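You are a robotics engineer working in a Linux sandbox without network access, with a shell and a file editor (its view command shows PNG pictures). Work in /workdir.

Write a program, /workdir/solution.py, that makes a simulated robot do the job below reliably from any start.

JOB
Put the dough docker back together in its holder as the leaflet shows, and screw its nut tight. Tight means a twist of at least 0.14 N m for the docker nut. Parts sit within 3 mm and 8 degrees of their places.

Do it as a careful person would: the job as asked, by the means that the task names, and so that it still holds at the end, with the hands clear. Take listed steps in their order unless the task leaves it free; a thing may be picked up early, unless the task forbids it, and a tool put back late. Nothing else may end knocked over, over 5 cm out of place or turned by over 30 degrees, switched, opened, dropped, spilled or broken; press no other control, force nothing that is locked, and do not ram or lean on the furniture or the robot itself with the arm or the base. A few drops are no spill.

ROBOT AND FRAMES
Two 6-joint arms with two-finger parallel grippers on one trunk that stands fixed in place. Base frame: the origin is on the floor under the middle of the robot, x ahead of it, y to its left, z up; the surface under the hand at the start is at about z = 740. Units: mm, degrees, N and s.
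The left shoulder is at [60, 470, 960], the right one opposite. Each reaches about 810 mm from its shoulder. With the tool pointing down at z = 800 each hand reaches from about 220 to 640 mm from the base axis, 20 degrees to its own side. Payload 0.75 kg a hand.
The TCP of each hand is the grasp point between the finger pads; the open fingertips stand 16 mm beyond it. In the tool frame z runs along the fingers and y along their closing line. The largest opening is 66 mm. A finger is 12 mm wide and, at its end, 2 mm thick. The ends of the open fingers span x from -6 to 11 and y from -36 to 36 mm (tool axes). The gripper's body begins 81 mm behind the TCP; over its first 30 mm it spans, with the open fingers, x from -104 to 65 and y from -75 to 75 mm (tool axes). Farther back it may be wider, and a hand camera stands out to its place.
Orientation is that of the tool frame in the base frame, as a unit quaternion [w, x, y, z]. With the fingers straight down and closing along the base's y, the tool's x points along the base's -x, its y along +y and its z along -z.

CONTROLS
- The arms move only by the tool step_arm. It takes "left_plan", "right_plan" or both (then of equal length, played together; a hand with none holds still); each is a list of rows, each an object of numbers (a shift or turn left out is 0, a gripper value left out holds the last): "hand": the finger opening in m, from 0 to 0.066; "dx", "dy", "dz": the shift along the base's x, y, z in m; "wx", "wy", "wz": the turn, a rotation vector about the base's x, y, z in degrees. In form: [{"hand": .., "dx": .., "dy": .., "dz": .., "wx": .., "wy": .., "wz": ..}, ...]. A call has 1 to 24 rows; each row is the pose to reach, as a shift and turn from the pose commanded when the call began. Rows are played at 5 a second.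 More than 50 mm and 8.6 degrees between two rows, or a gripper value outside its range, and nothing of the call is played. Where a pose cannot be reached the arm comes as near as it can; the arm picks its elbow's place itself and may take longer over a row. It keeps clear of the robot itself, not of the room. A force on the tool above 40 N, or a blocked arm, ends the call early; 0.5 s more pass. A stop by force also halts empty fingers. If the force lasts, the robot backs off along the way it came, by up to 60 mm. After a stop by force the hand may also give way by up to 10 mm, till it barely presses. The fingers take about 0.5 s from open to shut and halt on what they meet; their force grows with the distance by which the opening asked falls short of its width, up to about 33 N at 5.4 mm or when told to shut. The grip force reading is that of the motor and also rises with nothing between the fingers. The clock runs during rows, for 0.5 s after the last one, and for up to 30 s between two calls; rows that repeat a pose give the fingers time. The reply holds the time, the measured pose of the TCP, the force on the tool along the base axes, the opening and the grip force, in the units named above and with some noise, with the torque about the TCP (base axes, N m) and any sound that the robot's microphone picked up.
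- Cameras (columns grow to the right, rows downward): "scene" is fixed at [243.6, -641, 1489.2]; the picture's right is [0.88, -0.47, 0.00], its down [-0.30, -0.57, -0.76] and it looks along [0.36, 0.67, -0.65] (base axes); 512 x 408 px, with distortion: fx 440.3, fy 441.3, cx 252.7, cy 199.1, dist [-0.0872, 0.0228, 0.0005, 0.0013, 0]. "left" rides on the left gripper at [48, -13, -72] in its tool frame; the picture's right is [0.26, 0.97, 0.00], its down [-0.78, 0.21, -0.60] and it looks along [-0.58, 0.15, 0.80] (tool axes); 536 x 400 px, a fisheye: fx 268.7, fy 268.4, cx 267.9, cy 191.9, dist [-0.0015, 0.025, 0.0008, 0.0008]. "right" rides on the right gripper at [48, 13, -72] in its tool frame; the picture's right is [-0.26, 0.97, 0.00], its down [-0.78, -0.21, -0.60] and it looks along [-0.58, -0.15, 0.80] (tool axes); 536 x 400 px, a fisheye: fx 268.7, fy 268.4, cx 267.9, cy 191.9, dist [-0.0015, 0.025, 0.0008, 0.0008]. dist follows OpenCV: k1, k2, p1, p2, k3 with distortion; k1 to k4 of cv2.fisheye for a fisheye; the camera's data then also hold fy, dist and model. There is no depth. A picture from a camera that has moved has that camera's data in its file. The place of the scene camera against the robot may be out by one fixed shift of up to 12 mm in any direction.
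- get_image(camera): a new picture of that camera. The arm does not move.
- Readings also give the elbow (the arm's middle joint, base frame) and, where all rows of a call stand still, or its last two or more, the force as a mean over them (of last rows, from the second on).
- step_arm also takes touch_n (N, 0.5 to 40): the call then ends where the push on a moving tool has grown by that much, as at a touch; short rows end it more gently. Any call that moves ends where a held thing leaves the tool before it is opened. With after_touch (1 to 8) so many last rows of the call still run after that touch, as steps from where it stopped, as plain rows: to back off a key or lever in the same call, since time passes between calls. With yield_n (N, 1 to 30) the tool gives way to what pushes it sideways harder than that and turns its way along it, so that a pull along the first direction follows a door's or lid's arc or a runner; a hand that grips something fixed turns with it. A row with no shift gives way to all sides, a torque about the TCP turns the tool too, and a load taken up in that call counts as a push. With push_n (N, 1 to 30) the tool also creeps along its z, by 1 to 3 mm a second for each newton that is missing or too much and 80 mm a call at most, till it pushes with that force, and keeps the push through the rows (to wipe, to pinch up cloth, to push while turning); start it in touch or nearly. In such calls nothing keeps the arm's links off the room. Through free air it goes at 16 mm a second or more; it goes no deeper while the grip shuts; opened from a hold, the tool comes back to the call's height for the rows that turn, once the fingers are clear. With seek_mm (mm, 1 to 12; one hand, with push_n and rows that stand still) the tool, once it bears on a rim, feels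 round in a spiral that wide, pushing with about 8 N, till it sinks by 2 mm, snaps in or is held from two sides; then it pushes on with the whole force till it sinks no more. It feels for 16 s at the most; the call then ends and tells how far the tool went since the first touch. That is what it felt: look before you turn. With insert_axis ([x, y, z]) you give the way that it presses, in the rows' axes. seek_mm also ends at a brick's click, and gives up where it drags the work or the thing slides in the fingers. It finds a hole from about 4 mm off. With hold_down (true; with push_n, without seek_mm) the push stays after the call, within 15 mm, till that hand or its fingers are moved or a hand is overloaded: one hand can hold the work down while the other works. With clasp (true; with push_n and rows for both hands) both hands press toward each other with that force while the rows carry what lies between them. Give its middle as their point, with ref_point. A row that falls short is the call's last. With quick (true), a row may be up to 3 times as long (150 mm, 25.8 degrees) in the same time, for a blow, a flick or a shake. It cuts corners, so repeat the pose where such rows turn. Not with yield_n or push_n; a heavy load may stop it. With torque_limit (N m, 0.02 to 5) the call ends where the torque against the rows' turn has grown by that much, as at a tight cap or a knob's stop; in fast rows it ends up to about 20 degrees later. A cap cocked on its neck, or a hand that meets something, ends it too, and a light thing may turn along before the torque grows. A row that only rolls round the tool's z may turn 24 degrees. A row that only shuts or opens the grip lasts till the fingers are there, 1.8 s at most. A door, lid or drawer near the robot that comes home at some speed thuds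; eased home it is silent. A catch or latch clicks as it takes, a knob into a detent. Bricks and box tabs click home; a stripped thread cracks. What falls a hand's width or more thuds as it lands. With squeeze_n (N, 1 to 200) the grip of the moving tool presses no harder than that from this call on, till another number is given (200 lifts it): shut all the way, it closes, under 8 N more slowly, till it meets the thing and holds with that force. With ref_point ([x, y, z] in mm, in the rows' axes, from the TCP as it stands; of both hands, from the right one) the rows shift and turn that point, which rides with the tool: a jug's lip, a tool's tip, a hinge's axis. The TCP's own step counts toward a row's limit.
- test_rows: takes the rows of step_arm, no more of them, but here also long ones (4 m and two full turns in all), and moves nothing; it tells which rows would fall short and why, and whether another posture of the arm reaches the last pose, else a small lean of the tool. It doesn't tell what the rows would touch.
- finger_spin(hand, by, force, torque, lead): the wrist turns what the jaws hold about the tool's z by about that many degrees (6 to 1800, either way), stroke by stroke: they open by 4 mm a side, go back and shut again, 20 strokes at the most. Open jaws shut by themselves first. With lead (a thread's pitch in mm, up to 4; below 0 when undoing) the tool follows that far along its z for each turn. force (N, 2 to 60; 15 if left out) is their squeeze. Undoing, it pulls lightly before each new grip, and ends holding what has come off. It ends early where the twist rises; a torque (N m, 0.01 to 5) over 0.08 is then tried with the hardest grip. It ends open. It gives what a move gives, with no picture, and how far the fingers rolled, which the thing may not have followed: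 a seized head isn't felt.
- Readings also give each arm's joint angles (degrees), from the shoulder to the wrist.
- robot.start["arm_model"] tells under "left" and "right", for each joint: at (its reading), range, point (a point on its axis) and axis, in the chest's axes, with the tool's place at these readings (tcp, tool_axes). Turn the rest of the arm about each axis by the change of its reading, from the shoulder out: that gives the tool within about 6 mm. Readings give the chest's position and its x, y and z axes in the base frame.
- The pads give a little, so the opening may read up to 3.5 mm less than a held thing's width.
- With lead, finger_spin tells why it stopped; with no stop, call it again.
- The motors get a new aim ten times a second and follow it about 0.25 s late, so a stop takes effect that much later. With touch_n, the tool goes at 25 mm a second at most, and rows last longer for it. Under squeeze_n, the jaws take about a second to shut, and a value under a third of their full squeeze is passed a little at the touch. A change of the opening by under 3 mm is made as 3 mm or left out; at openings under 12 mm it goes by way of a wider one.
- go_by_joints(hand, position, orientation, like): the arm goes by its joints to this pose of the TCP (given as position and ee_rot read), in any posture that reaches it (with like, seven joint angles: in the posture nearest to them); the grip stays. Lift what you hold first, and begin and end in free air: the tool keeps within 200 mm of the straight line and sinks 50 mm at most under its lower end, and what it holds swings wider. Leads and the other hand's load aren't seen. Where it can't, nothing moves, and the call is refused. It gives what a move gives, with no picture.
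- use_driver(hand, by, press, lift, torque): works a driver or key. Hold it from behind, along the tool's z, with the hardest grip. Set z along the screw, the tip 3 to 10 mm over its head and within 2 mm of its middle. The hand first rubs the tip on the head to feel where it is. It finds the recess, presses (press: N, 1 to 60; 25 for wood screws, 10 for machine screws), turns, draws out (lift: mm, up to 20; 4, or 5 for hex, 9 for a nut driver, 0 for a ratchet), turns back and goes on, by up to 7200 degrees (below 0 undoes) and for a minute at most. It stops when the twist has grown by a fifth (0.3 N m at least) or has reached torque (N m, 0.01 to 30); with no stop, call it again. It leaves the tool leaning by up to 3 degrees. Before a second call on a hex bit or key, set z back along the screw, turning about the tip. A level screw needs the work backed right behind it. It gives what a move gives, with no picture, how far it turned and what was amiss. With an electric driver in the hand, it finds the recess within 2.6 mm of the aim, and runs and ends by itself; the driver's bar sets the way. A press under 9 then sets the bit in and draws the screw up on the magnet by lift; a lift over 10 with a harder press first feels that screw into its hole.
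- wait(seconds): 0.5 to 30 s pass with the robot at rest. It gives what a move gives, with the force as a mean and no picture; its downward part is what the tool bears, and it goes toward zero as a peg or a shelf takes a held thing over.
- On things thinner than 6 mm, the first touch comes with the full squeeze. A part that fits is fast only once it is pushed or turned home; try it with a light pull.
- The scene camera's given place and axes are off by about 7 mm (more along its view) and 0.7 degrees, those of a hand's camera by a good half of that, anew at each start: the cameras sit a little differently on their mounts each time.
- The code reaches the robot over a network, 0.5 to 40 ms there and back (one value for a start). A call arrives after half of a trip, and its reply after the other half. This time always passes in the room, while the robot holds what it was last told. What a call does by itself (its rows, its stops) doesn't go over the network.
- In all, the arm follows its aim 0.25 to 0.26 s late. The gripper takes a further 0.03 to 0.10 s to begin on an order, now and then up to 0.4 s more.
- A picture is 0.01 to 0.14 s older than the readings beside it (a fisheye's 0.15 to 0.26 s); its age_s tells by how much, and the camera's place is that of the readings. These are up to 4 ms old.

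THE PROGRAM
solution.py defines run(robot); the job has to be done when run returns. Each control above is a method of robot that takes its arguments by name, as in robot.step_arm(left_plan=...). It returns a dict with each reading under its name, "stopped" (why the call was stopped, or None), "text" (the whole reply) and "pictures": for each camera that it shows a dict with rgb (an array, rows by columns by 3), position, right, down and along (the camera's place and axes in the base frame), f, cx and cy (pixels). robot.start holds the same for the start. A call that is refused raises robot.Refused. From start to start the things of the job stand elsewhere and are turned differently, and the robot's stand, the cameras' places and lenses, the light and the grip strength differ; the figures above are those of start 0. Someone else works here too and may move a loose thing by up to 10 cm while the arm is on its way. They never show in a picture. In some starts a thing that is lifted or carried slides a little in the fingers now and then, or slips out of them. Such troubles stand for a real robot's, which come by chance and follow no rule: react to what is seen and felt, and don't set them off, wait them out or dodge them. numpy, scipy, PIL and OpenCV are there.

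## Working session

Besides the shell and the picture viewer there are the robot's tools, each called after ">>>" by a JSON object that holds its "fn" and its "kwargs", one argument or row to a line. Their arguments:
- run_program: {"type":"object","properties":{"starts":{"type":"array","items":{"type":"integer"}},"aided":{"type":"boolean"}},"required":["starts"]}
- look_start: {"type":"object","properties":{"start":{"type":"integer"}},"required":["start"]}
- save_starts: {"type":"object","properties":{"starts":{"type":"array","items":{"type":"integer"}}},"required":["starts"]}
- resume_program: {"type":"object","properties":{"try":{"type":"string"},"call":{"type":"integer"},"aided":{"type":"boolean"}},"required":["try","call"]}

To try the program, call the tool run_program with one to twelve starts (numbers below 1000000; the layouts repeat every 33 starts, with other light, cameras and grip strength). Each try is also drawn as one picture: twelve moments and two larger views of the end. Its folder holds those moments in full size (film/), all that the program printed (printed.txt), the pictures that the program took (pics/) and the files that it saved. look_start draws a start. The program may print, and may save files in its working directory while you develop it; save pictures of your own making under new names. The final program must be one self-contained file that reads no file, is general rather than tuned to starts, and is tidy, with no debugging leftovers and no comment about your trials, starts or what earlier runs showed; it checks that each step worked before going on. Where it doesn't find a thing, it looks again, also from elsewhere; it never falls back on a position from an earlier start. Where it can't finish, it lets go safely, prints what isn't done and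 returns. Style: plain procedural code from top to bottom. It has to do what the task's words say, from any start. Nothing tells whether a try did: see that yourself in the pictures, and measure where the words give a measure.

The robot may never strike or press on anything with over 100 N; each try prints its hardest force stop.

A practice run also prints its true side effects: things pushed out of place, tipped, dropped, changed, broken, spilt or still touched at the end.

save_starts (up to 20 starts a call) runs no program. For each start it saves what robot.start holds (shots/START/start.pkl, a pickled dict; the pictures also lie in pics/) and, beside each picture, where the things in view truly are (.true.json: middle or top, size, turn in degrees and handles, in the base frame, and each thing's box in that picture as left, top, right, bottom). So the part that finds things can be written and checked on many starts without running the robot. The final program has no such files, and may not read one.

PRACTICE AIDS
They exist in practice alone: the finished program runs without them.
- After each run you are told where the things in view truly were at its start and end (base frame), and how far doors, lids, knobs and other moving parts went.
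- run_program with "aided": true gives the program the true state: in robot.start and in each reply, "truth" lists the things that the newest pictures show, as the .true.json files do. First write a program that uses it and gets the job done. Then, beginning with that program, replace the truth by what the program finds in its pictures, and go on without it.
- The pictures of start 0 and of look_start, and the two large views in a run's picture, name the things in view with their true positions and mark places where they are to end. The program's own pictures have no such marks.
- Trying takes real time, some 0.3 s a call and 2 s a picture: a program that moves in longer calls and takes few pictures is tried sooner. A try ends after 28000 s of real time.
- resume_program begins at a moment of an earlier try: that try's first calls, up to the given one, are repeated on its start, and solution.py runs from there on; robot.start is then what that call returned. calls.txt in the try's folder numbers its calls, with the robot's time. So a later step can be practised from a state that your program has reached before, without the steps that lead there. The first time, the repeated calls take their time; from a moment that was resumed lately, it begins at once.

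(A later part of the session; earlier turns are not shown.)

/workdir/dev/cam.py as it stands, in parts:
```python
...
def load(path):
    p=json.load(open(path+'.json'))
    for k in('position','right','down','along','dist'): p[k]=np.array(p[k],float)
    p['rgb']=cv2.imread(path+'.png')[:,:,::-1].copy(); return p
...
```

>>> {"fn": "run_program", "kwargs": {
  "starts": [0],
  "aided": true
}}

```text
start 0: the program ran to its end; ended at 61 s after 79 calls; force stops 0; side effects: none; picture: runs/004_start0/film.png
truly, at the start (base frame, mm): pin wheel middle [366.0, 165.0, 747.0], turned -92.0 degrees; docker spacer middle [481.0, -79.0, 746.0], turned -116.0 degrees; pin wheel middle [455.0, 217.0, 747.0], turned -82.0 degrees; docker spacer middle [428.0, -136.0, 746.0], turned -67.0 degrees; pin wheel middle [549.0, 232.0, 747.0], turned -68.0 degrees; docker spacer middle [490.0, -133.0, 746.0], turned -85.0 degrees; pin wheel middle [645.0, 244.0, 747.0], turned -49.0 degrees; docker spacer middle [416.0, -190.0, 746.0], turned -70.0 degrees; pin wheel middle [679.0, 387.0, 747.0], turned -16.0 degrees; end collar middle [635.0, -178.0, 744.0], turned -83.0 degrees; docker nut middle [518.0, -279.0, 749.0], turned -98.0 degrees; docker frame middle [570.0, -18.0, 836.0], turned -90.0 degrees
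truly, at the end (base frame, mm): pin wheel middle [366.0, 165.0, 747.0], turned -92.0 degrees; docker spacer middle [481.0, -79.0, 746.0], turned -116.0 degrees; pin wheel middle [455.0, 217.0, 747.0], turned -82.0 degrees; docker spacer middle [428.0, -136.0, 746.0], turned -67.0 degrees; pin wheel middle [549.0, 232.0, 747.0], turned -68.0 degrees; docker spacer middle [490.0, -133.0, 746.0], turned -85.0 degrees; pin wheel middle [645.0, 244.0, 747.0], turned -49.0 degrees; docker spacer middle [416.0, -190.0, 746.0], turned -70.0 degrees; pin wheel middle [679.0, 387.0, 747.0], turned -16.0 degrees; end collar middle [635.0, -178.0, 744.0], turned -83.0 degrees; docker nut middle [518.0, -279.0, 749.0], turned -98.0 degrees; docker frame middle [570.0, -18.0, 836.0], turned -90.0 degrees; leaflet middle [855.0, -52.0, 873.0], turned -77.0 degrees
, 927.7] q [42.6, 42.1, 0.0, 55.1, -14.2, 58.5, -149.7] F [6.5, -5.4, 1.1] T [0.06, 0.07, -0.02] gap 21.8 0.1  
SHOT 14 left off
rel [21.   2.6 11.3] [-0.72 -0.16  0.02] left t 49.6 [570.4, 81.3, 953.0] q [40.7, 43.9, 0.0, 47.5, -12.5, 61.9, -152.8] F [-4.6, 3.7, -1.8] T [-0.01, -0.11, 0.0] gap 21.8 0.1  
SHOT 15 left back
rel [ -0.4  18.7 -14. ] [ 0.79  0.91 -0.13] left t 50.5 [566.8, 92.5, 927.1] q [39.8, 43.2, 0.0, 53.1, -11.8, 59.0, -153.7] F [5.3, -6.8, 1.1] T [0.05, 0.05, 0.02] gap 22.2 0.9  
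SHOT 16 left off
rel [  3.2 -12.5  11.9] [-0.31 -0.81  0.38] left t 51.5 [572.8, 88.4, 951.2] q [39.9, 43.4, 0.0, 48.7, -11.8, 61.5, -153.7] F [-5.6, 4.0, -0.9] T [-0.09, -0.07, 0.02] gap 21.8 0.1  
SHOT 17 left back
rel [ -2.8 -28.4 -12.2] [ 0.84  0.45 -0.09] left t 52.4 [567.6, 58.7, 938.2] q [42.6, 49.9, 0.0, 38.8, -13.0, 66.2, -152.1] F [-5.3, 6.1, -0.5] T [-0.08, -0.06, -0.02] gap 21.8 0.1  
SHOT 18 left off
rel [ 2.4 21.3  0.8] [-0.25  0.14  0.24] left t 53.3 [572.7, 81.7, 925.2] q [40.6, 47.1, 0.0, 46.3, -12.6, 62.3, -152.6] F [6.3, -5.0, 0.4] T [0.07, 0.07, 0.03] gap 21.8 0.0  
SHOT 19 left back
rel [-2.7 -1.7 33.8] [-0.7  -0.78 -0.43] left t 54.2 [569.6, 81.1, 955.4] q [40.8, 46.0, 0.0, 42.5, -12.2, 66.9, -153.8] F [-0.1, 0.1, -2.4] T [-0.02, -0.1, -0.05] gap 21.8 0.1  
SHOT 20 left off
rel [  0.4  -1.1 -16.4] [-0.73 -0.63 -0.2 ] left t 55.2 [570.0, 79.0, 941.5] q [40.8, 45.1, 0.0, 47.4, -12.3, 61.7, -153.1] F [7.3, -6.0, -0.2] T [0.05, 0.13, 0.05] gap 21.8 0.0  
SHOT 21 left back
rel [10.   1.  -2.5] [0.25 0.32 0.25] left t 56.1 [578.6, 79.3, 954.5] q [40.3, 45.9, 0.0, 43.6, -12.1, 63.2, -153.5] F [-5.0, 5.0, -0.5] T [-0.04, -0.14, -0.04] gap 21.8 0.1  
SHOT 22 left off
rel [ -8.6   0.7 -15.5] [ 1.11  1.34 -0.19] left t 57.0 [572.5, 80.5, 939.6] q [40.6, 46.0, 0.0, 45.7, -12.1, 62.9, -153.5] F [2.5, -1.7, 1.1] T [0.1, 0.04, 0.02] gap 21.8 0.1  
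SHOT 23 left back
rel [-117.5  136.5   20.4] [-0.01 -0.15  0.07] left t 58.8 [453.6, 213.2, 958.8] q [36.9, 8.7, 0.0, 103.0, -13.2, 43.2, -152.5] F [3.2, -2.5, -0.1] T [0.05, 0.11, 0.03] gap 65.9 0.0  
rel [   1.4    3.8 -168.8] [-0.21 -0.71  0.05] left t 60.5 [456.6, 219.2, 800.2] q [36.1, 25.6, 0.0, 114.7, -38.5, 14.4, -125.5] F [0.5, -1.1, 1.7] T [0.1, 0.07, 0.06] gap 65.9 0.0  
SHOT 24 left wheel
rel [ -1.6  -2.2 -25.2] [ 0.82  1.27 -0.02] left t 61.4 [450.9, 222.4, 770.3] q [36.3, 29.7, 0.0, 114.6, -43.6, 13.3, -120.0] F [-2.4, 1.9, 0.8] T [0.05, 0.03, 0.05] gap 65.9 0.2  
SHOT 25 left wheel
SHOT 26 scene
```

```bash
cd /workdir/runs/004_start0; ls . ; ls /workdir; cut -c1-230 printed.txt | head -66; cat > /workdir/dev/mont.py <<'EOF'
import sys,pickle,cv2,numpy as np
L=pickle.load(open(sys.argv[1]+'/log.pkl','rb')); cols=int(sys.argv[2]); sc=float(sys.argv[3]); ims=[]
for i in map(int,sys.argv[4:]):
    im=np.zeros((408,536,3),np.uint8); a=L[i]['pic']['rgb'][:,:,::-1]; im[:a.shape[0],:a.shape[1]]=a[:408,:536]
    im=cv2.resize(im,None,fx=sc,fy=sc,interpolation=cv2.INTER_CUBIC if sc>1 else cv2.INTER_AREA)
    cv2.putText(im,f"{i} {L[i]['tag']}",(5,18),0,0.6,(0,255,255),1); ims.append(im)
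while len(ims)%cols: ims.append(ims[0]*0)
cv2.imwrite('/workdir/pics/a.png',np.vstack([np.hstack(ims[i:i+cols]) for i in range(0,len(ims),cols)]))
EOF
python3 /workdir/dev/mont.py . 3 1 0 1 2 3 4 5 6 7 8 9 10 12
```

```text
calls.txt
film
film.png
log.pkl
pics
printed.txt
solution.py
dev
pics
runs
shots
solution.py
start0
rel [  93.2 -219.6  -63.1] [  8.93 -29.49  29.19] right t 2.2 [378.1, -251.7, 1001.3] q [35.4, -10.7, 0.0, 118.1, -2.5, 43.6, 6.5] F [2.7, 0.7, 0.6] T [-0.04, 0.11, 0.03] gap 66.0 0.1  
rel [125.9  23.8 -92.5] [ -7.23 -19.65 -36.47] left t 4.3 [417.9, 221.8, 1024.6] q [34.0, 2.1, 0.0, 96.6, 1.9, 61.2, -3.5] F [-0.1, -1.0, 1.2] T [0.06, 0.06, 0.0] gap 66.0 0.1  
rel [ 112.1 -111.8  -75.6] [-4.18 -6.68  0.  ] left t 6.1 [528.0, 112.3, 939.4] q [37.4, 31.4, 0.0, 71.5, -0.1, 50.5, 0.3] F [-3.9, 3.7, -0.6] T [0.0, 0.07, -0.02] gap 66.0 0.0  
SHOT 0 left A below
rel [122.5 202.4 -40.9] [ 16.16 -20.11  19.29] right t 8.2 [500.0, -52.5, 958.1] q [40.9, 24.3, 0.0, 92.5, 42.0, 12.1, -46.6] F [-2.9, -1.9, 0.5] T [0.01, 0.05, 0.06] gap 66.0 0.1  
SHOT 1 right side
rel [ 41.5 -31.9  -0.7] [-0.73 -1.03  0.18] left t 9.3 [570.3, 80.7, 938.4] q [37.4, 43.1, 0.0, 51.5, -0.3, 57.2, 0.3] F [-5.3, 3.8, -1.6] T [-0.08, -0.05, -0.03] gap 66.0 0.0  
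SHOT 2 left A below
SHOT 3 right side
rel [-0.3 -0.7  0.6] [0.1  0.3  0.14] left t 10.7 [570.2, 79.8, 939.1] q [37.4, 43.4, 0.0, 50.8, -0.2, 57.9, 0.4] F [-5.12, 4.01, -1.06] T [-0.03, -0.08, 0.0] gap 22.1 0.1  
SHOT 4 left A below
SHOT 5 right side
SHOT 6 scene 
rel [-150.2  140.2   60.9] [16.86 22.3   0.13] left t 12.6 [423.4, 214.4, 996.9] q [35.1, 17.3, 0.0, 78.8, 0.1, 83.9, -1.7] F [3.1, -2.7, 0.0] T [-0.1, -0.1, 0.01] gap 22.1 0.0  
rel [0. 0. 0.] [  0.   0. -80.] left t 15.7 [420.4, 216.8, 1000.7] q [34.6, 17.3, 0.0, 78.2, 1.2, 85.8, -82.4] F [-1.8, 1.3, -1.5] T [-0.06, -0.05, 0.01] gap 22.1 0.0  
rel [0. 0. 0.] [  0.   0. -70.] left t 18.4 [421.3, 218.3, 1003.9] q [34.6, 17.7, 0.0, 76.9, 0.6, 87.3, -151.8] F [-2.3, 1.7, -0.9] T [-0.07, -0.07, 0.03] gap 22.1 0.2  
rel [ 28.7 -18.3 -23.9] [ -6.4  -29.33 -10.53] left t 20.2 [450.4, 199.3, 973.4] q [38.8, 9.0, 0.0, 99.5, -13.5, 47.2, -151.7] F [3.4, -3.3, 0.1] T [0.05, 0.1, 0.05] gap 66.0 0.0  
SHOT 7 left flip
rel [  89.6 -109.3  -29.4] [-0.83 -0.96  0.5 ] left t 21.7 [538.7, 90.6, 948.3] q [42.1, 36.4, 0.0, 61.8, -13.7, 56.3, -150.1] F [-5.1, 4.0, -1.1] T [-0.06, -0.09, -0.02] gap 66.0 0.1  
SHOT 8 left flip
rel [ 31.3 -10.6  -9.3] [0.27 0.43 0.25] left t 22.6 [570.1, 79.0, 938.7] q [40.9, 45.6, 0.0, 46.8, -12.6, 62.2, -152.6] F [-5.4, 4.6, -0.8] T [-0.08, -0.1, -0.01] gap 66.0 0.1  
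SHOT 9 left flip
SHOT 10 right side
SHOT 11 scene 
rel [-0.1  1.   0.3] [ 0.03 -0.04 -0.04] left t 24.0 [570.6, 79.1, 936.2] q [40.9, 45.7, 0.0, 47.0, -12.7, 61.9, -152.7] F [2.1, -2.05, 1.19] T [0.06, 0.06, 0.01] gap 21.8 0.0  
SHOT 12 left flip
SHOT 13 right side
rel [1. 0. 0.] [0. 0. 0.] left t 24.9 [571.1, 79.7, 936.1] q [40.8, 45.7, 0.0, 47.0, -12.7, 61.9, -152.7] F [-0.5, 0.5, -0.1] T [0.01, -0.01, -0.01] gap 21.8 0.0  
rel [1. 0. 0.] [0. 0. 0.] left t 25.8 [571.3, 79.5, 936.6] q [40.8, 45.8, 0.0, 46.9, -12.7, 61.9, -152.7] F [-4.6, 4.7, -1.7] T [-0.04, -0.09, 0.03] gap 21.8 0.1  
rel [1. 0. 0.] [0. 0. 0.] left t 26.7 [571.3, 79.5, 936.7] q [40.8, 45.8, 0.0, 46.9, -12.7, 61.9, -152.7] F [-4.2, 3.6, -1.4] T [-0.05, -0.08, -0.02] gap 21.8 0.0  
rel [1. 0. 0.] [0. 0. 0.] left t 27.6 [572.7, 79.3, 937.5] q [40.7, 46.1, 0.0, 46.1, -12.5, 62.2, -153.1] F [-5.2, 5.5, -1.2] T [-0.06, -0.11, 0.0] gap 21.8 0.0  
rel [-1.  0.  0.] [0. 0. 0.] left t 28.6 [572.8, 79.6, 937.9] q [40.6, 46.1, 0.0, 46.0, -12.2, 62.4, -153.2] F [-4.5, 3.6, -1.2] T [-0.02, -0.02, -0.01] gap 21.8 0.1  
rel [-1.  0.  0.] [0. 0. 0.] left t 29.5 [572.8, 79.6, 937.8] q [40.6, 46.1, 0.0, 46.0, -12.2, 62.4, -153.2] F [-0.1, 0.5, -0.1] T [0.01, 0.03, 0.04] gap 21.8 0.2  
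rel [-1.  0.  0.] [0. 0. 0.] left t 30.4 [572.5, 80.2, 935.9] q [40.6, 46.1, 0.0, 46.3, -12.2, 62.3, -153.2] F [3.6, -3.1, 1.3] T [0.04, 0.06, 0.02] gap 21.8 0.1  
rel [-1.  0.  0.] [0. 0. 0.] left t 31.3 [570.9, 81.3, 930.5] q [40.6, 46.1, 0.0, 47.2, -12.3, 61.9, -153.0] F [4.6, -4.2, 0.9] T [0.09, 0.09, 0.0] gap 21.8 0.0  
rel [-1.  0.  0.] [0. 0. 0.] left t 32.2 [570.6, 81.0, 930.5] q [40.6, 46.1, 0.0, 47.3, -12.3, 61.9, -152.9] F [3.5, -3.2, 1.0] T [0.04, 0.1, -0.02] gap 21.8 0.1  
rel [-1.  0.  0.] [0. 0. 0.] left t 33.1 [569.6, 81.0, 927.8] q [40.7, 46.1, 0.0, 47.7, -12.4, 61.7, -152.8] F [5.1, -4.1, 0.8] T [0.02, 0.1, 0.03] gap 21.8 0.0  
rel [0. 1. 0.] [0. 0. 0.] left t 34.0 [569.5, 81.1, 927.7] q [40.7, 46.0, 0.0, 47.8, -12.4, 61.7, -152.8] F [5.0, -4.6, 0.6] T [0.04, 0.1, -0.01] gap 21.8 0.0  
rel [0. 1. 0.] [0. 0. 0.] left t 35.0 [568.8, 81.5, 925.7] q [40.7, 46.0, 0.0, 48.2, -12.4, 61.4, -152.7] F [5.4, -4.3, 0.6] T [0.08, 0.08, 0.01] gap 21.8 0.1  
rel [0. 1. 0.] [0. 0. 0.] left t 35.9 [568.2, 82.1, 923.6] q [40.7, 46.0, 0.0, 48.6, -12.4, 61.3, -152.7] F [5.8, -5.5, 0.4] T [0.07, 0.08, 0.04] gap 21.8 0.1  
rel [0. 1. 0.] [0. 0. 0.] left t 36.8 [567.6, 83.0, 921.1] q [40.7, 45.9, 0.0, 49.2, -12.4, 60.9, -152.7] F [6.5, -5.8, 0.2] T [0.07, 0.1, 0.0] gap 21.8 0.2  
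rel [ 0. -1.  0.] [0. 0. 0.] left t 37.7 [567.6, 83.1, 921.3] q [40.7, 45.9, 0.0, 49.2, -12.4, 60.9, -152.7] F [3.4, -4.1, -0.9] T [-0.05, 0.0, 0.02] gap 21.8 0.1  
rel [ 0. -1.  0.] [0. 0. 0.] left t 38.6 [567.7, 83.4, 921.6] q [40.7, 45.8, 0.0, 49.2, -12.4, 61.0, -152.8] F [0.1, -0.9, -1.1] T [-0.08, -0.05, 0.02] gap 21.8 0.1  
rel [ 0. -1.  0.] [0. 0. 0.] left t 39.5 [567.6, 83.1, 922.3] q [40.7, 45.8, 0.0, 49.1, -12.4, 61.1, -152.8] F [-1.8, 0.9, -2.2] T [-0.09, -0.06, -0.01] gap 21.8 0.1  
rel [ 0. -1.  0.] [0. 0. 0.] left t 40.5 [567.6, 82.9, 922.8] q [40.7, 45.8, 0.0, 49.0, -12.4, 61.1, -152.7] F [-0.9, 1.7, -1.6] T [-0.09, -0.04, -0.01] gap 21.8 0.0  
rel [ 0. -1.  0.] [0. 0. 0.] left t 41.4 [568.1, 81.4, 926.9] q [40.8, 45.8, 0.0, 48.4, -12.4, 61.4, -152.7] F [-1.9, 2.2, -1.8] T [-0.06, -0.05, -0.03] gap 21.8 0.0  
rel [ 0. -1.  0.] [0. 0. 0.] left t 42.3 [567.7, 80.2, 928.5] q [40.9, 45.8, 0.0, 48.1, -12.4, 61.6, -152.6] F [-3.4, 2.7, -1.5] T [-0.1, -0.08, -0.03] gap 21.8 0.1  
rel [0. 0. 1.] [0. 0. 0.] left t 43.2 [568.0, 79.7, 930.5] q [40.9, 45.8, 0.0, 47.7, -12.4, 61.8, -152.6] F [-4.3, 3.1, -1.9] T [-0.1, -0.04, -0.03] gap 21.8 0.1  
rel [0. 0. 1.] [0. 0. 0.] left t 44.1 [568.1, 79.7, 930.7] q [40.9, 45.8, 0.0, 47.7, -12.4, 61.8, -152.6] F [-2.2, 1.7, -0.4] T [-0.07, -0.05, -0.02] gap 21.8 0.0  
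rel [0. 0. 1.] [0. 0. 0.] left t 45.0 [568.6, 79.3, 933.7] q [40.9, 45.8, 0.0, 47.1, -12.4, 62.3, -152.6] F [-3.1, 3.5, -0.9] T [-0.07, -0.13, -0.06] gap 21.8 0.0  
rel [ 0.  0. -1.] [0. 0. 0.] left t 45.9 [568.6, 79.3, 933.9] q [40.9, 45.8, 0.0, 47.1, -12.4, 62.3, -152.6] F [-2.8, 0.8, -0.3] T [-0.02, -0.02, -0.02] gap 21.8 0.2  
rel [ 0.  0. -1.] [0. 0. 0.] left t 46.9 [568.6, 79.2, 934.0] q [40.9, 45.8, 0.0, 47.1, -12.4, 62.3, -152.6] F [-1.0, 1.6, 0.5] T [-0.01, 0.02, 0.04] gap 21.8 0.1  
rel [ 0.  0. -1.] [0. 0. 0.] left t 47.8 [568.7, 79.1, 934.0] q [40.9, 45.8, 0.0, 47.1, -12.4, 62.3, -152.6] F [-0.6, -0.3, 1.3] T [0.07, 0.08, 0.04] gap 21.8 0.0  
rel [-18.7   0.9   5. ] [-0.26 -0.48 -0.1 ] left t 48.7 [549.0, 77.4, 927.7] q [42.6, 42.1, 0.0, 55.1, -14.2, 58.5, -149.7] F [6.5, -5.4, 1.1] T [0.06, 0.07, -0.02] gap 21.8 0.1  
SHOT 14 left off
rel [21.   2.6 11.3] [-0.72 -0.16  0.02] left t 49.6 [570.4, 81.3, 953.0] q [40.7, 43.9, 0.0, 47.5, -12.5, 61.9, -152.8] F [-4.6, 3.7, -1.8] T [-0.01, -0.11, 0.0] gap 21.8 0.1  
SHOT 15 left back
rel [ -0.4  18.7 -14. ] [ 0.79  0.91 -0.13] left t 50.5 [566.8, 92.5, 927.1] q [39.8, 43.2, 0.0, 53.1, -11.8, 59.0, -153.7] F [5.3, -6.8, 1.1] T [0.05, 0.05, 0.02] gap 22.2 0.9  
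SHOT 16 left off
rel [  3.2 -12.5  11.9] [-0.31 -0.81  0.38] left t 51.5 [572.8, 88.4, 951.2] q [39.9, 43.4, 0.0, 48.7, -11.8, 61.5, -153.7] F [-5.6, 4.0, -0.9] T [-0.09, -0.07, 0.02] gap 21.8 0.1  
SHOT 17 left back
rel [ -2.8 -28.4 -12.2] [ 0.84  0.45 -0.09] left t 52.4 [567.6, 58.7, 938.2] q [42.6, 49.9, 0.0, 38.8, -13.0, 66.2, -152.1] F [-5.3, 6.1, -0.5] T [-0.08, -0.06, -0.02] gap 21.8 0.1  
SHOT 18 left off
rel [ 2.4 21.3  0.8] [-0.25  0.14  0.24] left t 53.3 [572.7, 81.7, 925.2] q [40.6, 47.1, 0.0, 46.3, -12.6, 62.3, -152.6] F [6.3, -5.0, 0.4] T [0.07, 0.07, 0.03] gap 21.8 0.0  
SHOT 19 left back
rel [-2.7 -1.7 33.8] [-0.7  -0.78 -0.43] left t 54.2 [569.6, 81.1, 955.4] q [40.8, 46.0, 0.0, 42.5, -12.2, 66.9, -153.8] F [-0.1, 0.1, -2.4] T [-0.02, -0.1, -0.05] gap 21.8 0.1  
```

View /workdir/pics/a.png

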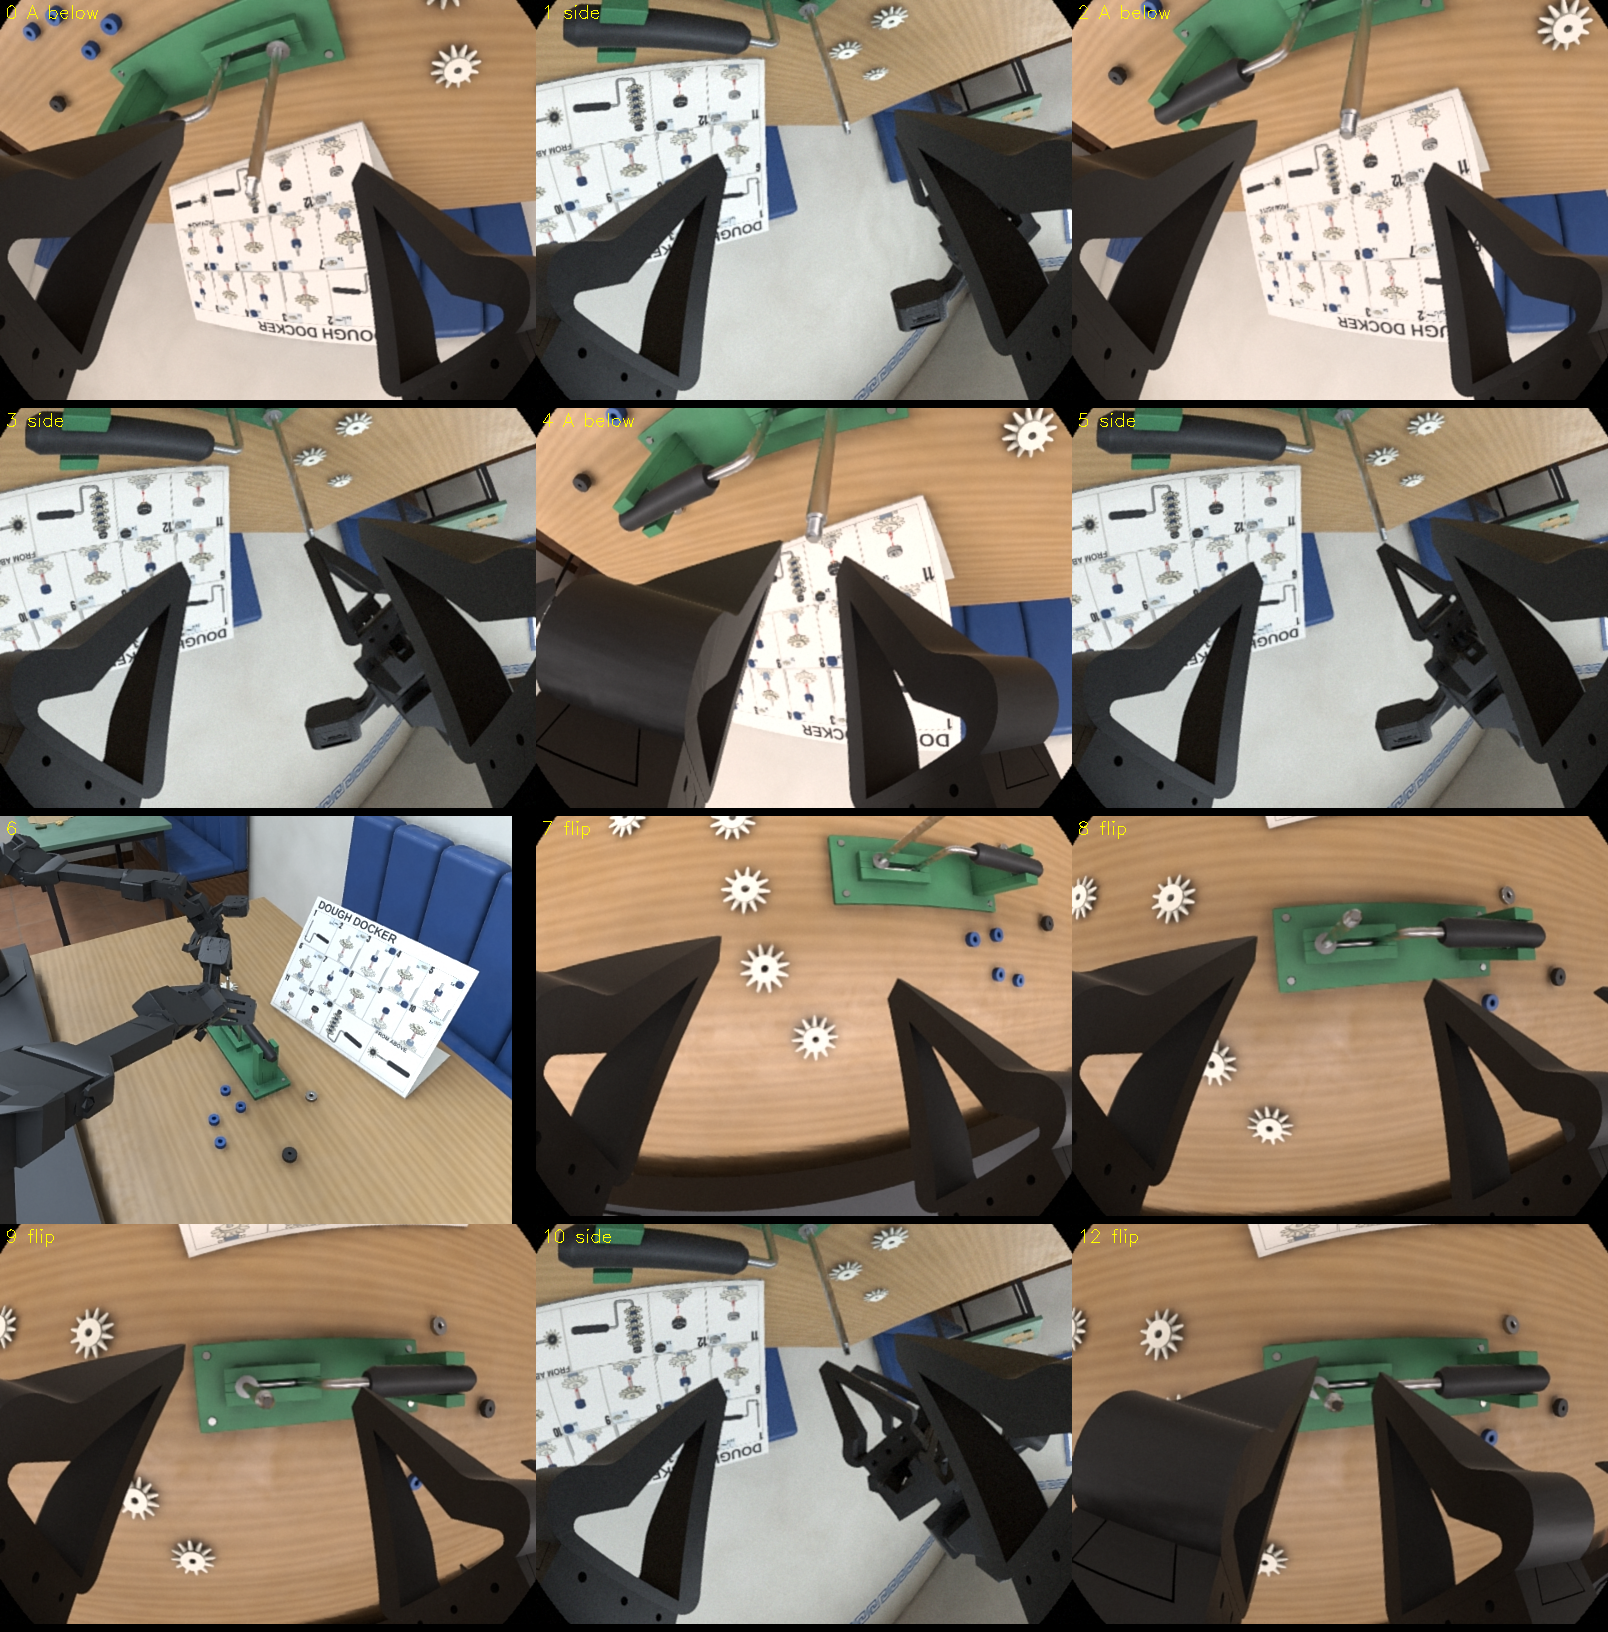

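```bash
cd /workdir/dev; cat > kin.py <<'EOF'
import numpy as np
from scipy.spatial.transform import Rotation as Rot
J=[0,1,3,4,5,6]
class Kin:
    def __init__(s,start,h):
        m=start['arm_model'][h]; c=np.array(start['chest position'])
        s.P=np.array(m['point'])[J]+c; s.A=np.array(m['axis'])[J]; s.A/=np.linalg.norm(s.A,axis=1)[:,None]
        s.q0=np.array(m['at'])[J]; s.p0=np.array(m['tcp'])+c
        s.R0=Rot.from_matrix(np.array(m['tool_axes']).T).as_matrix(); s.rng=np.array(m['range'])[J]
    def fk(s,q,jac=False):
        R=np.eye(3);t=np.zeros(3);ax=[];pt=[]
        for a,p,d in zip(s.A,s.P,q-s.q0):
            ax.append(R@a);pt.append(R@p+t)
            Q=Rot.from_rotvec(a*np.radians(d)).as_matrix()
            t=t+R@(p-Q@p);R=R@Q
        p=R@s.p0+t;R=R@s.R0
        if not jac: return p,R
        Jm=np.array([np.r_[np.radians(np.cross(a,p-o)),a] for a,o in zip(ax,pt)]).T
        return p,R,Jm
    def ik(s,p,R,q):
        q=np.array(q,float)
        for _ in range(60):
            pp,RR,Jm=s.fk(q,True)
            e=np.r_[p-pp,Rot.from_matrix(R@RR.T).as_rotvec(degrees=True)]
            if np.abs(e).max()<1e-3: break
            d=np.linalg.solve(Jm.T@Jm+1e-4*np.eye(6),Jm.T@e); q+=d*min(1,15/np.abs(d).max())
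        return q
EOF
python3 - <<'EOF'
import re,pickle
from kin import *
np.set_printoptions(precision=2,suppress=True,linewidth=200)
st=pickle.load(open('../shots/0/start.pkl','rb')); K=Kin(st,'left')
p,R=K.fk(K.q0); qp=K.q0
for l in open('../runs/004_start0/printed.txt'):
    if not l.startswith('rel') or ' left t' not in l: continue
    g=[np.array([float(x) for x in re.split('[ ,]+',a.strip())]) for a in re.findall(r'\[([^\]]*)\]',l)[:6]]
    p=p+g[0];R=Rot.from_rotvec(g[1],degrees=True).as_matrix()@R
    qm=g[3][J]; qc=K.ik(p,R,qm); pm,Rm,Jm=K.fk(qm,True)
    tau=Jm.T@np.r_[g[4]*180/np.pi/1000,g[5]]
    print(g[0],'dq',qm-qp,'err',qc-qm,'tau',tau,'fk',pm-g[2]); qp=qm
EOF
```

```text
[125.9  23.8 -92.5] dq [-15.43   0.48  18.59   1.77 -40.05 -52.76] err [ 0.38  0.71 -0.02 -0.89 -0.47  0.58] tau [ 0.38 -0.41 -0.47  0.15 -0.09 -0.  ] fk [-0.04 -0.34  0.11]
[ 112.1 -111.8  -75.6] dq [  3.4  29.3 -25.1  -2.  -10.7   3.8] err [ 0.41  0.3  -1.09 -1.22 -0.34  1.02] tau [-0.32  0.52  1.6  -0.05  1.06  0.  ] fk [-0.03  0.1   0.06]
[ 41.5 -31.9  -0.7] dq [  0.   11.7 -20.   -0.2   6.7   0. ] err [ 0.43  0.69 -2.02 -1.07  0.54  1.06] tau [ 0.15  1.08  1.85  0.07  1.21 -0.01] fk [ 0.06  0.05 -0.12]
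[-0.3 -0.7  0.6] dq [ 0.   0.3 -0.7  0.1  0.7  0.1] err [ 0.5   0.71 -2.12 -1.17  0.62  1.17] tau [-0.05  0.74  1.62 -0.04  1.16 -0.01] fk [ 0.12  0.62 -0.53]
[-150.2  140.2   60.9] dq [ -2.3 -26.1  28.    0.3  26.   -2.1] err [ 0.26 -0.98 -0.09 -0.89  0.3   0.32] tau [ 0.18  0.01 -1.09  0.11 -0.96  0.01] fk [-0.13 -0.29  0.13]
[0. 0. 0.] dq [ -0.5   0.   -0.6   1.1   1.9 -80.7] err [ 0.11 -1.03  0.58 -0.57 -1.75  0.24] tau [-0.02  0.5   0.87  0.    0.36  0.01] fk [-0.73 -0.22 -0.44]
[0. 0. 0.] dq [  0.    0.4  -1.3  -0.6   1.5 -69.4] err [-0.06 -0.57  0.62  0.45 -1.66 -0.56] tau [-0.07  0.17  0.81 -0.    0.47  0.03] fk [-0.28  0.05  0.05]
[ 28.7 -18.3 -23.9] dq [  4.2  -8.7  22.6 -14.1 -40.1   0.1] err [-0.07 -1.31  1.01  0.18 -2.46 -0.14] tau [ 0.32  0.13 -1.22  0.05 -0.76  0.04] fk [-0.01  0.67  0.05]
[  89.6 -109.3  -29.4] dq [  3.3  27.4 -37.7  -0.2   9.1   1.6] err [-0.07 -0.78  1.22 -0.15 -2.63  0.42] tau [ 0.04  0.64  1.73  0.13  1.13 -0.  ] fk [-0.27  0.08 -0.68]
[ 31.3 -10.6  -9.3] dq [ -1.2   9.2 -15.    1.1   5.9  -2.5] err [-0.22 -1.23  2.09  0.31 -3.05  0.05] tau [-0.23  0.54  1.52  0.05  1.22  0.01] fk [-0.13  0.19 -0.2 ]
[-0.1  1.   0.3] dq [ 0.   0.1  0.2 -0.1 -0.3 -0.1] err [-0.28 -1.57  2.29  0.39 -2.94  0.08] tau [ 0.22 -0.75 -0.93 -0.03 -0.55 -0.01] fk [-0.32  0.07  0.34]
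[1. 0. 0.] dq [-0.1  0.   0.   0.   0.   0. ] err [-0.25 -1.34  1.86  0.45 -2.76 -0.05] tau [-0.05  0.08  0.17 -0.02  0.13 -0.01] fk [-0.14  0.36  0.44]
[1. 0. 0.] dq [ 0.   0.1 -0.1  0.   0.   0. ] err [-0.31 -1.2   1.53  0.51 -2.58 -0.17] tau [-0.64  1.15  1.81 -0.04  1.25  0.03] fk [-0.12  0.37 -0.51]
[1. 0. 0.] dq [0. 0. 0. 0. 0. 0.] err [-0.38 -0.97  1.09  0.57 -2.4  -0.3 ] tau [-0.18  0.94  1.5   0.05  1.02 -0.01] fk [-0.12  0.37 -0.61]
[1. 0. 0.] dq [-0.1  0.3 -0.8  0.2  0.3 -0.4] err [-0.35 -1.03  1.45  0.43 -2.52 -0.03] tau [-0.79  0.82  1.75 -0.1   1.35  0.01] fk [0.03 0.07 0.04]
[-1.  0.  0.] dq [-0.1  0.  -0.1  0.3  0.2 -0.1] err [-0.18 -1.27  1.99  0.07 -2.9   0.2 ] tau [-0.08  0.87  1.51  0.09  1.11 -0.  ] fk [-0.17  0.23 -0.18]
[-1.  0.  0.] dq [0. 0. 0. 0. 0. 0.] err [-0.11 -1.5   2.43  0.01 -3.08  0.33] tau [-0.26  0.1   0.14 -0.04  0.12  0.03] fk [-0.17  0.23 -0.08]
[-1.  0.  0.] dq [ 0.   0.   0.3  0.  -0.1  0. ] err [-0.05 -1.74  2.56 -0.05 -3.16  0.45] tau [ 0.16 -0.88 -1.33 -0.04 -0.89  0.01] fk [-0.4   0.04 -0.05]
[-1.  0.  0.] dq [ 0.   0.   0.9 -0.1 -0.4  0.2] err [ 0.02 -1.97  2.09 -0.01 -2.94  0.38] tau [ 0.36 -0.63 -1.43 -0.02 -1.08 -0.03] fk [-0.02  0.2  -0.05]
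[-1.  0.  0.] dq [0.  0.  0.1 0.  0.  0.1] err [ 0.09 -2.2   2.41 -0.07 -3.11  0.4 ] tau [ 0.3  -0.68 -1.21  0.01 -0.85 -0.02] fk [ 0.02  0.72 -0.71]
[-1.  0.  0.] dq [ 0.1  0.   0.4 -0.1 -0.2  0.1] err [ 0.06 -2.42  2.43 -0.03 -3.08  0.43] tau [ 0.08 -0.64 -1.51 -0.03 -1.16  0.03] fk [-0.07  0.49 -0.34]
[0. 1. 0.] dq [ 0.  -0.1  0.1  0.   0.   0. ] err [-0.02 -2.52  2.68 -0.01 -3.26  0.38] tau [ 0.41 -0.5  -1.47  0.03 -1.19 -0.01] fk [-0.18  0.57  0.21]
[0. 1. 0.] dq [ 0.   0.   0.4  0.  -0.3  0.1] err [-0.1  -2.71  2.63  0.01 -3.13  0.23] tau [ 0.08 -0.51 -1.49 -0.09 -1.18 -0.02] fk [ 0.11  0.38 -0.04]
[0. 1. 0.] dq [ 0.   0.   0.4  0.  -0.1  0. ] err [-0.18 -2.9   2.58  0.03 -3.2   0.17] tau [ 0.51 -0.44 -1.66  0.03 -1.38  0.02] fk [-0.13  0.46 -0.46]
[0. 1. 0.] dq [ 0.  -0.1  0.6  0.  -0.4  0. ] err [-0.26 -2.99  2.32  0.05 -2.97  0.12] tau [ 0.43 -0.35 -1.74  0.   -1.49 -0.02] fk [-0.23 -0.03 -0.28]
[ 0. -1.  0.] dq [0. 0. 0. 0. 0. 0.] err [-0.18 -2.8   1.98  0.03 -2.8   0.17] tau [ 0.74  0.34 -0.77  0.21 -0.93  0.04] fk [-0.23 -0.13 -0.48]
[ 0. -1.  0.] dq [ 0.  -0.1  0.   0.   0.1 -0.1] err [-0.1  -2.51  1.63  0.01 -2.73  0.33] tau [ 0.4   0.59  0.19  0.17 -0.13  0.05] fk [-0.5  -0.24  0.19]
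[ 0. -1.  0.] dq [ 0.   0.  -0.1  0.   0.1  0. ] err [-0.02 -2.32  1.38 -0.01 -2.66  0.38] tau [0.25 1.37 1.13 0.2  0.41 0.02] fk [-0.34  0.06  0.02]
[ 0. -1.  0.] dq [ 0.   0.  -0.1  0.   0.   0.1] err [ 0.06 -2.12  1.13 -0.03 -2.48  0.33] tau [-0.5   1.    0.88 -0.01  0.38  0.03] fk [-0.07  0.03  0.18]
[ 0. -1.  0.] dq [ 0.1  0.  -0.6  0.   0.3  0. ] err [ 0.03 -1.93  1.37 -0.05 -2.61  0.37] tau [-0.35  1.17  1.19  0.01  0.59 -0.01] fk [-0.3  -0.03 -0.34]
[ 0. -1.  0.] dq [ 0.1  0.  -0.3  0.   0.2  0.1] err [ 0.01 -1.73  1.3  -0.07 -2.63  0.32] tau [-0.02  0.97  1.31  0.12  0.78  0.01] fk [-0.23  0.07 -0.22]
[0. 0. 1.] dq [ 0.   0.  -0.4  0.   0.2  0. ] err [ 0.01 -1.75  1.55 -0.05 -2.65  0.28] tau [0.13 1.27 1.67 0.21 1.   0.01] fk [0.08 0.14 0.17]
[0. 0. 1.] dq [0. 0. 0. 0. 0. 0.] err [ 0.01 -1.77  1.39 -0.02 -2.48  0.23] tau [0.01 0.25 0.61 0.07 0.45 0.01] fk [-0.02  0.14 -0.03]
[0. 0. 1.] dq [ 0.   0.  -0.6  0.   0.5  0. ] err [ 0.01 -1.78  1.82 -0.   -2.81  0.19] tau [-0.51  0.55  1.09 -0.1   0.77 -0.04] fk [-0.06  0.38  0.27]
[ 0.  0. -1.] dq [0. 0. 0. 0. 0. 0.] err [ 0.01 -1.77  1.99 -0.02 -2.98  0.23] tau [ 0.71  0.23  0.59  0.23  0.45 -0.01] fk [-0.06  0.38  0.07]
[ 0.  0. -1.] dq [0. 0. 0. 0. 0. 0.] err [ 0.01 -1.75  2.15 -0.05 -3.15  0.28] tau [-0.46 -0.26  0.16 -0.09  0.31  0.04] fk [-0.06  0.48 -0.03]
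[ 0.  0. -1.] dq [0. 0. 0. 0. 0. 0.] err [ 0.01 -1.73  2.3  -0.07 -3.33  0.32] tau [ 0.35 -0.72 -0.34  0.06  0.04  0.02] fk [-0.16  0.58 -0.03]
[-18.7   0.9   5. ] dq [ 1.7 -3.7  8.  -1.8 -3.8  2.9] err [-0.43 -2.67  1.95  0.47 -2.71 -0.28] tau [ 0.11 -0.86 -2.14 -0.16 -1.53 -0.04] fk [-0.3  -0.1   0.38]
[21.   2.6 11.3] dq [-1.9  1.8 -7.6  1.7  3.4 -3.1] err [-0.34 -1.24  1.68  0.76 -2.57 -0.33] tau [-0.1   1.1   1.68  0.04  1.12 -0.01] fk [-0.03 -0.05  0.16]
[ -0.4  18.7 -14. ] dq [-0.9 -0.7  5.6  0.7 -2.9 -0.9] err [-0.94 -2.77  2.44  0.57 -2.85 -0.64] tau [ 1.43 -0.9  -2.13  0.23 -1.58  0.  ] fk [ 0.04  0.74 -0.07]
[  3.2 -12.5  11.9] dq [ 0.1  0.2 -4.4  0.   2.5  0. ] err [-0.08 -0.89  1.06 -0.09 -2.27  0.26] tau [0.07 0.53 1.52 0.16 1.19 0.05] fk [-0.44 -0.06 -0.45]
[ -2.8 -28.4 -12.2] dq [ 2.7  6.5 -9.9 -1.2  4.7  1.6] err [-0.3  -0.85  0.93  0.04 -2.17  0.25] tau [-0.9   0.4   1.45 -0.13  1.41  0.01] fk [ 0.22  0.11 -0.01]
[ 2.4 21.3  0.8] dq [-2.  -2.8  7.5  0.4 -3.9 -0.5] err [-0.14 -2.35  1.28  0.32 -2.15 -0.14] tau [ 0.09 -0.44 -1.63 -0.09 -1.39  0.  ] fk [-0.2  -0.22 -0.3 ]
[-2.7 -1.7 33.8] dq [ 0.2 -1.1 -3.8  0.4  4.6 -1.2] err [-0.11 -2.66  1.55  0.48 -2.98 -0.07] tau [ 0.04  1.45  0.85  0.04  0.12 -0.05] fk [0.1  0.17 0.45]
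[  0.4  -1.1 -16.4] dq [ 0.  -0.9  4.9 -0.1 -5.2  0.7] err [-0.13 -2.46  1.35  0.28 -2.67  0.15] tau [ 0.16  0.08 -1.58  0.   -1.54  0.04] fk [-0.24  0.42 -0.91]
[10.   1.  -2.5] dq [-0.5  0.8 -3.8  0.2  1.5 -0.4] err [-0.34 -0.55  0.51  0.63 -1.98 -0.52] tau [-0.6   0.23  1.27 -0.14  1.17 -0.04] fk [-0.1  -0.07  0.48]
[ -8.6   0.7 -15.5] dq [ 0.3  0.1  2.1  0.  -0.3  0. ] err [-0.16 -1.21  1.86  0.36 -2.74  0.07] tau [-0.12 -0.67 -0.89 -0.15 -0.53 -0.02] fk [-0.38 -0.4   0.47]
[-117.5  136.5   20.4] dq [ -3.7 -37.3  57.3  -1.1 -19.7   1. ] err [-0.62 -1.36  1.39  0.3  -2.95 -0.61] tau [ 0.13  0.16 -1.02  0.   -0.6   0.02] fk [-0.01  0.29  0.15]
[   1.4    3.8 -168.8] dq [ -0.8  16.9  11.7 -25.3 -28.8  27. ] err [-0.29  0.53  0.53 -4.11 -2.09  3.92] tau [ 0.25 -0.85 -0.79 -0.01 -0.19  0.02] fk [ 0.03 -0.18 -0.02]
[ -1.6  -2.2 -25.2] dq [ 0.2  4.1 -0.1 -5.1 -1.1  5.5] err [-0.12  0.44 -0.5  -3.75 -1.85  3.61] tau [-0.2   0.27  1.13  0.09  0.48  0.03] fk [-0.18 -0.12 -0.24]
```

```bash
cd /workdir/runs/004_start0; python3 - <<'EOF'
import pickle,cv2,numpy as np
L=pickle.load(open('log.pkl','rb'))
def crop(i,x,y,r=64,s=4):
    a=L[i]['pic']['rgb'][:,:,::-1]; return cv2.resize(a[y-r:y+r,x-r:x+r],None,fx=s,fy=s,interpolation=cv2.INTER_CUBIC)
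cv2.imwrite('/workdir/pics/a.png',np.vstack([np.hstack([crop(4,280,100),crop(9,260,170),crop(8,270,110)]),np.hstack([crop(25,268,150),crop(3,130,90),crop(0,270,64)])]))
EOF
```

```text
(no output)
```

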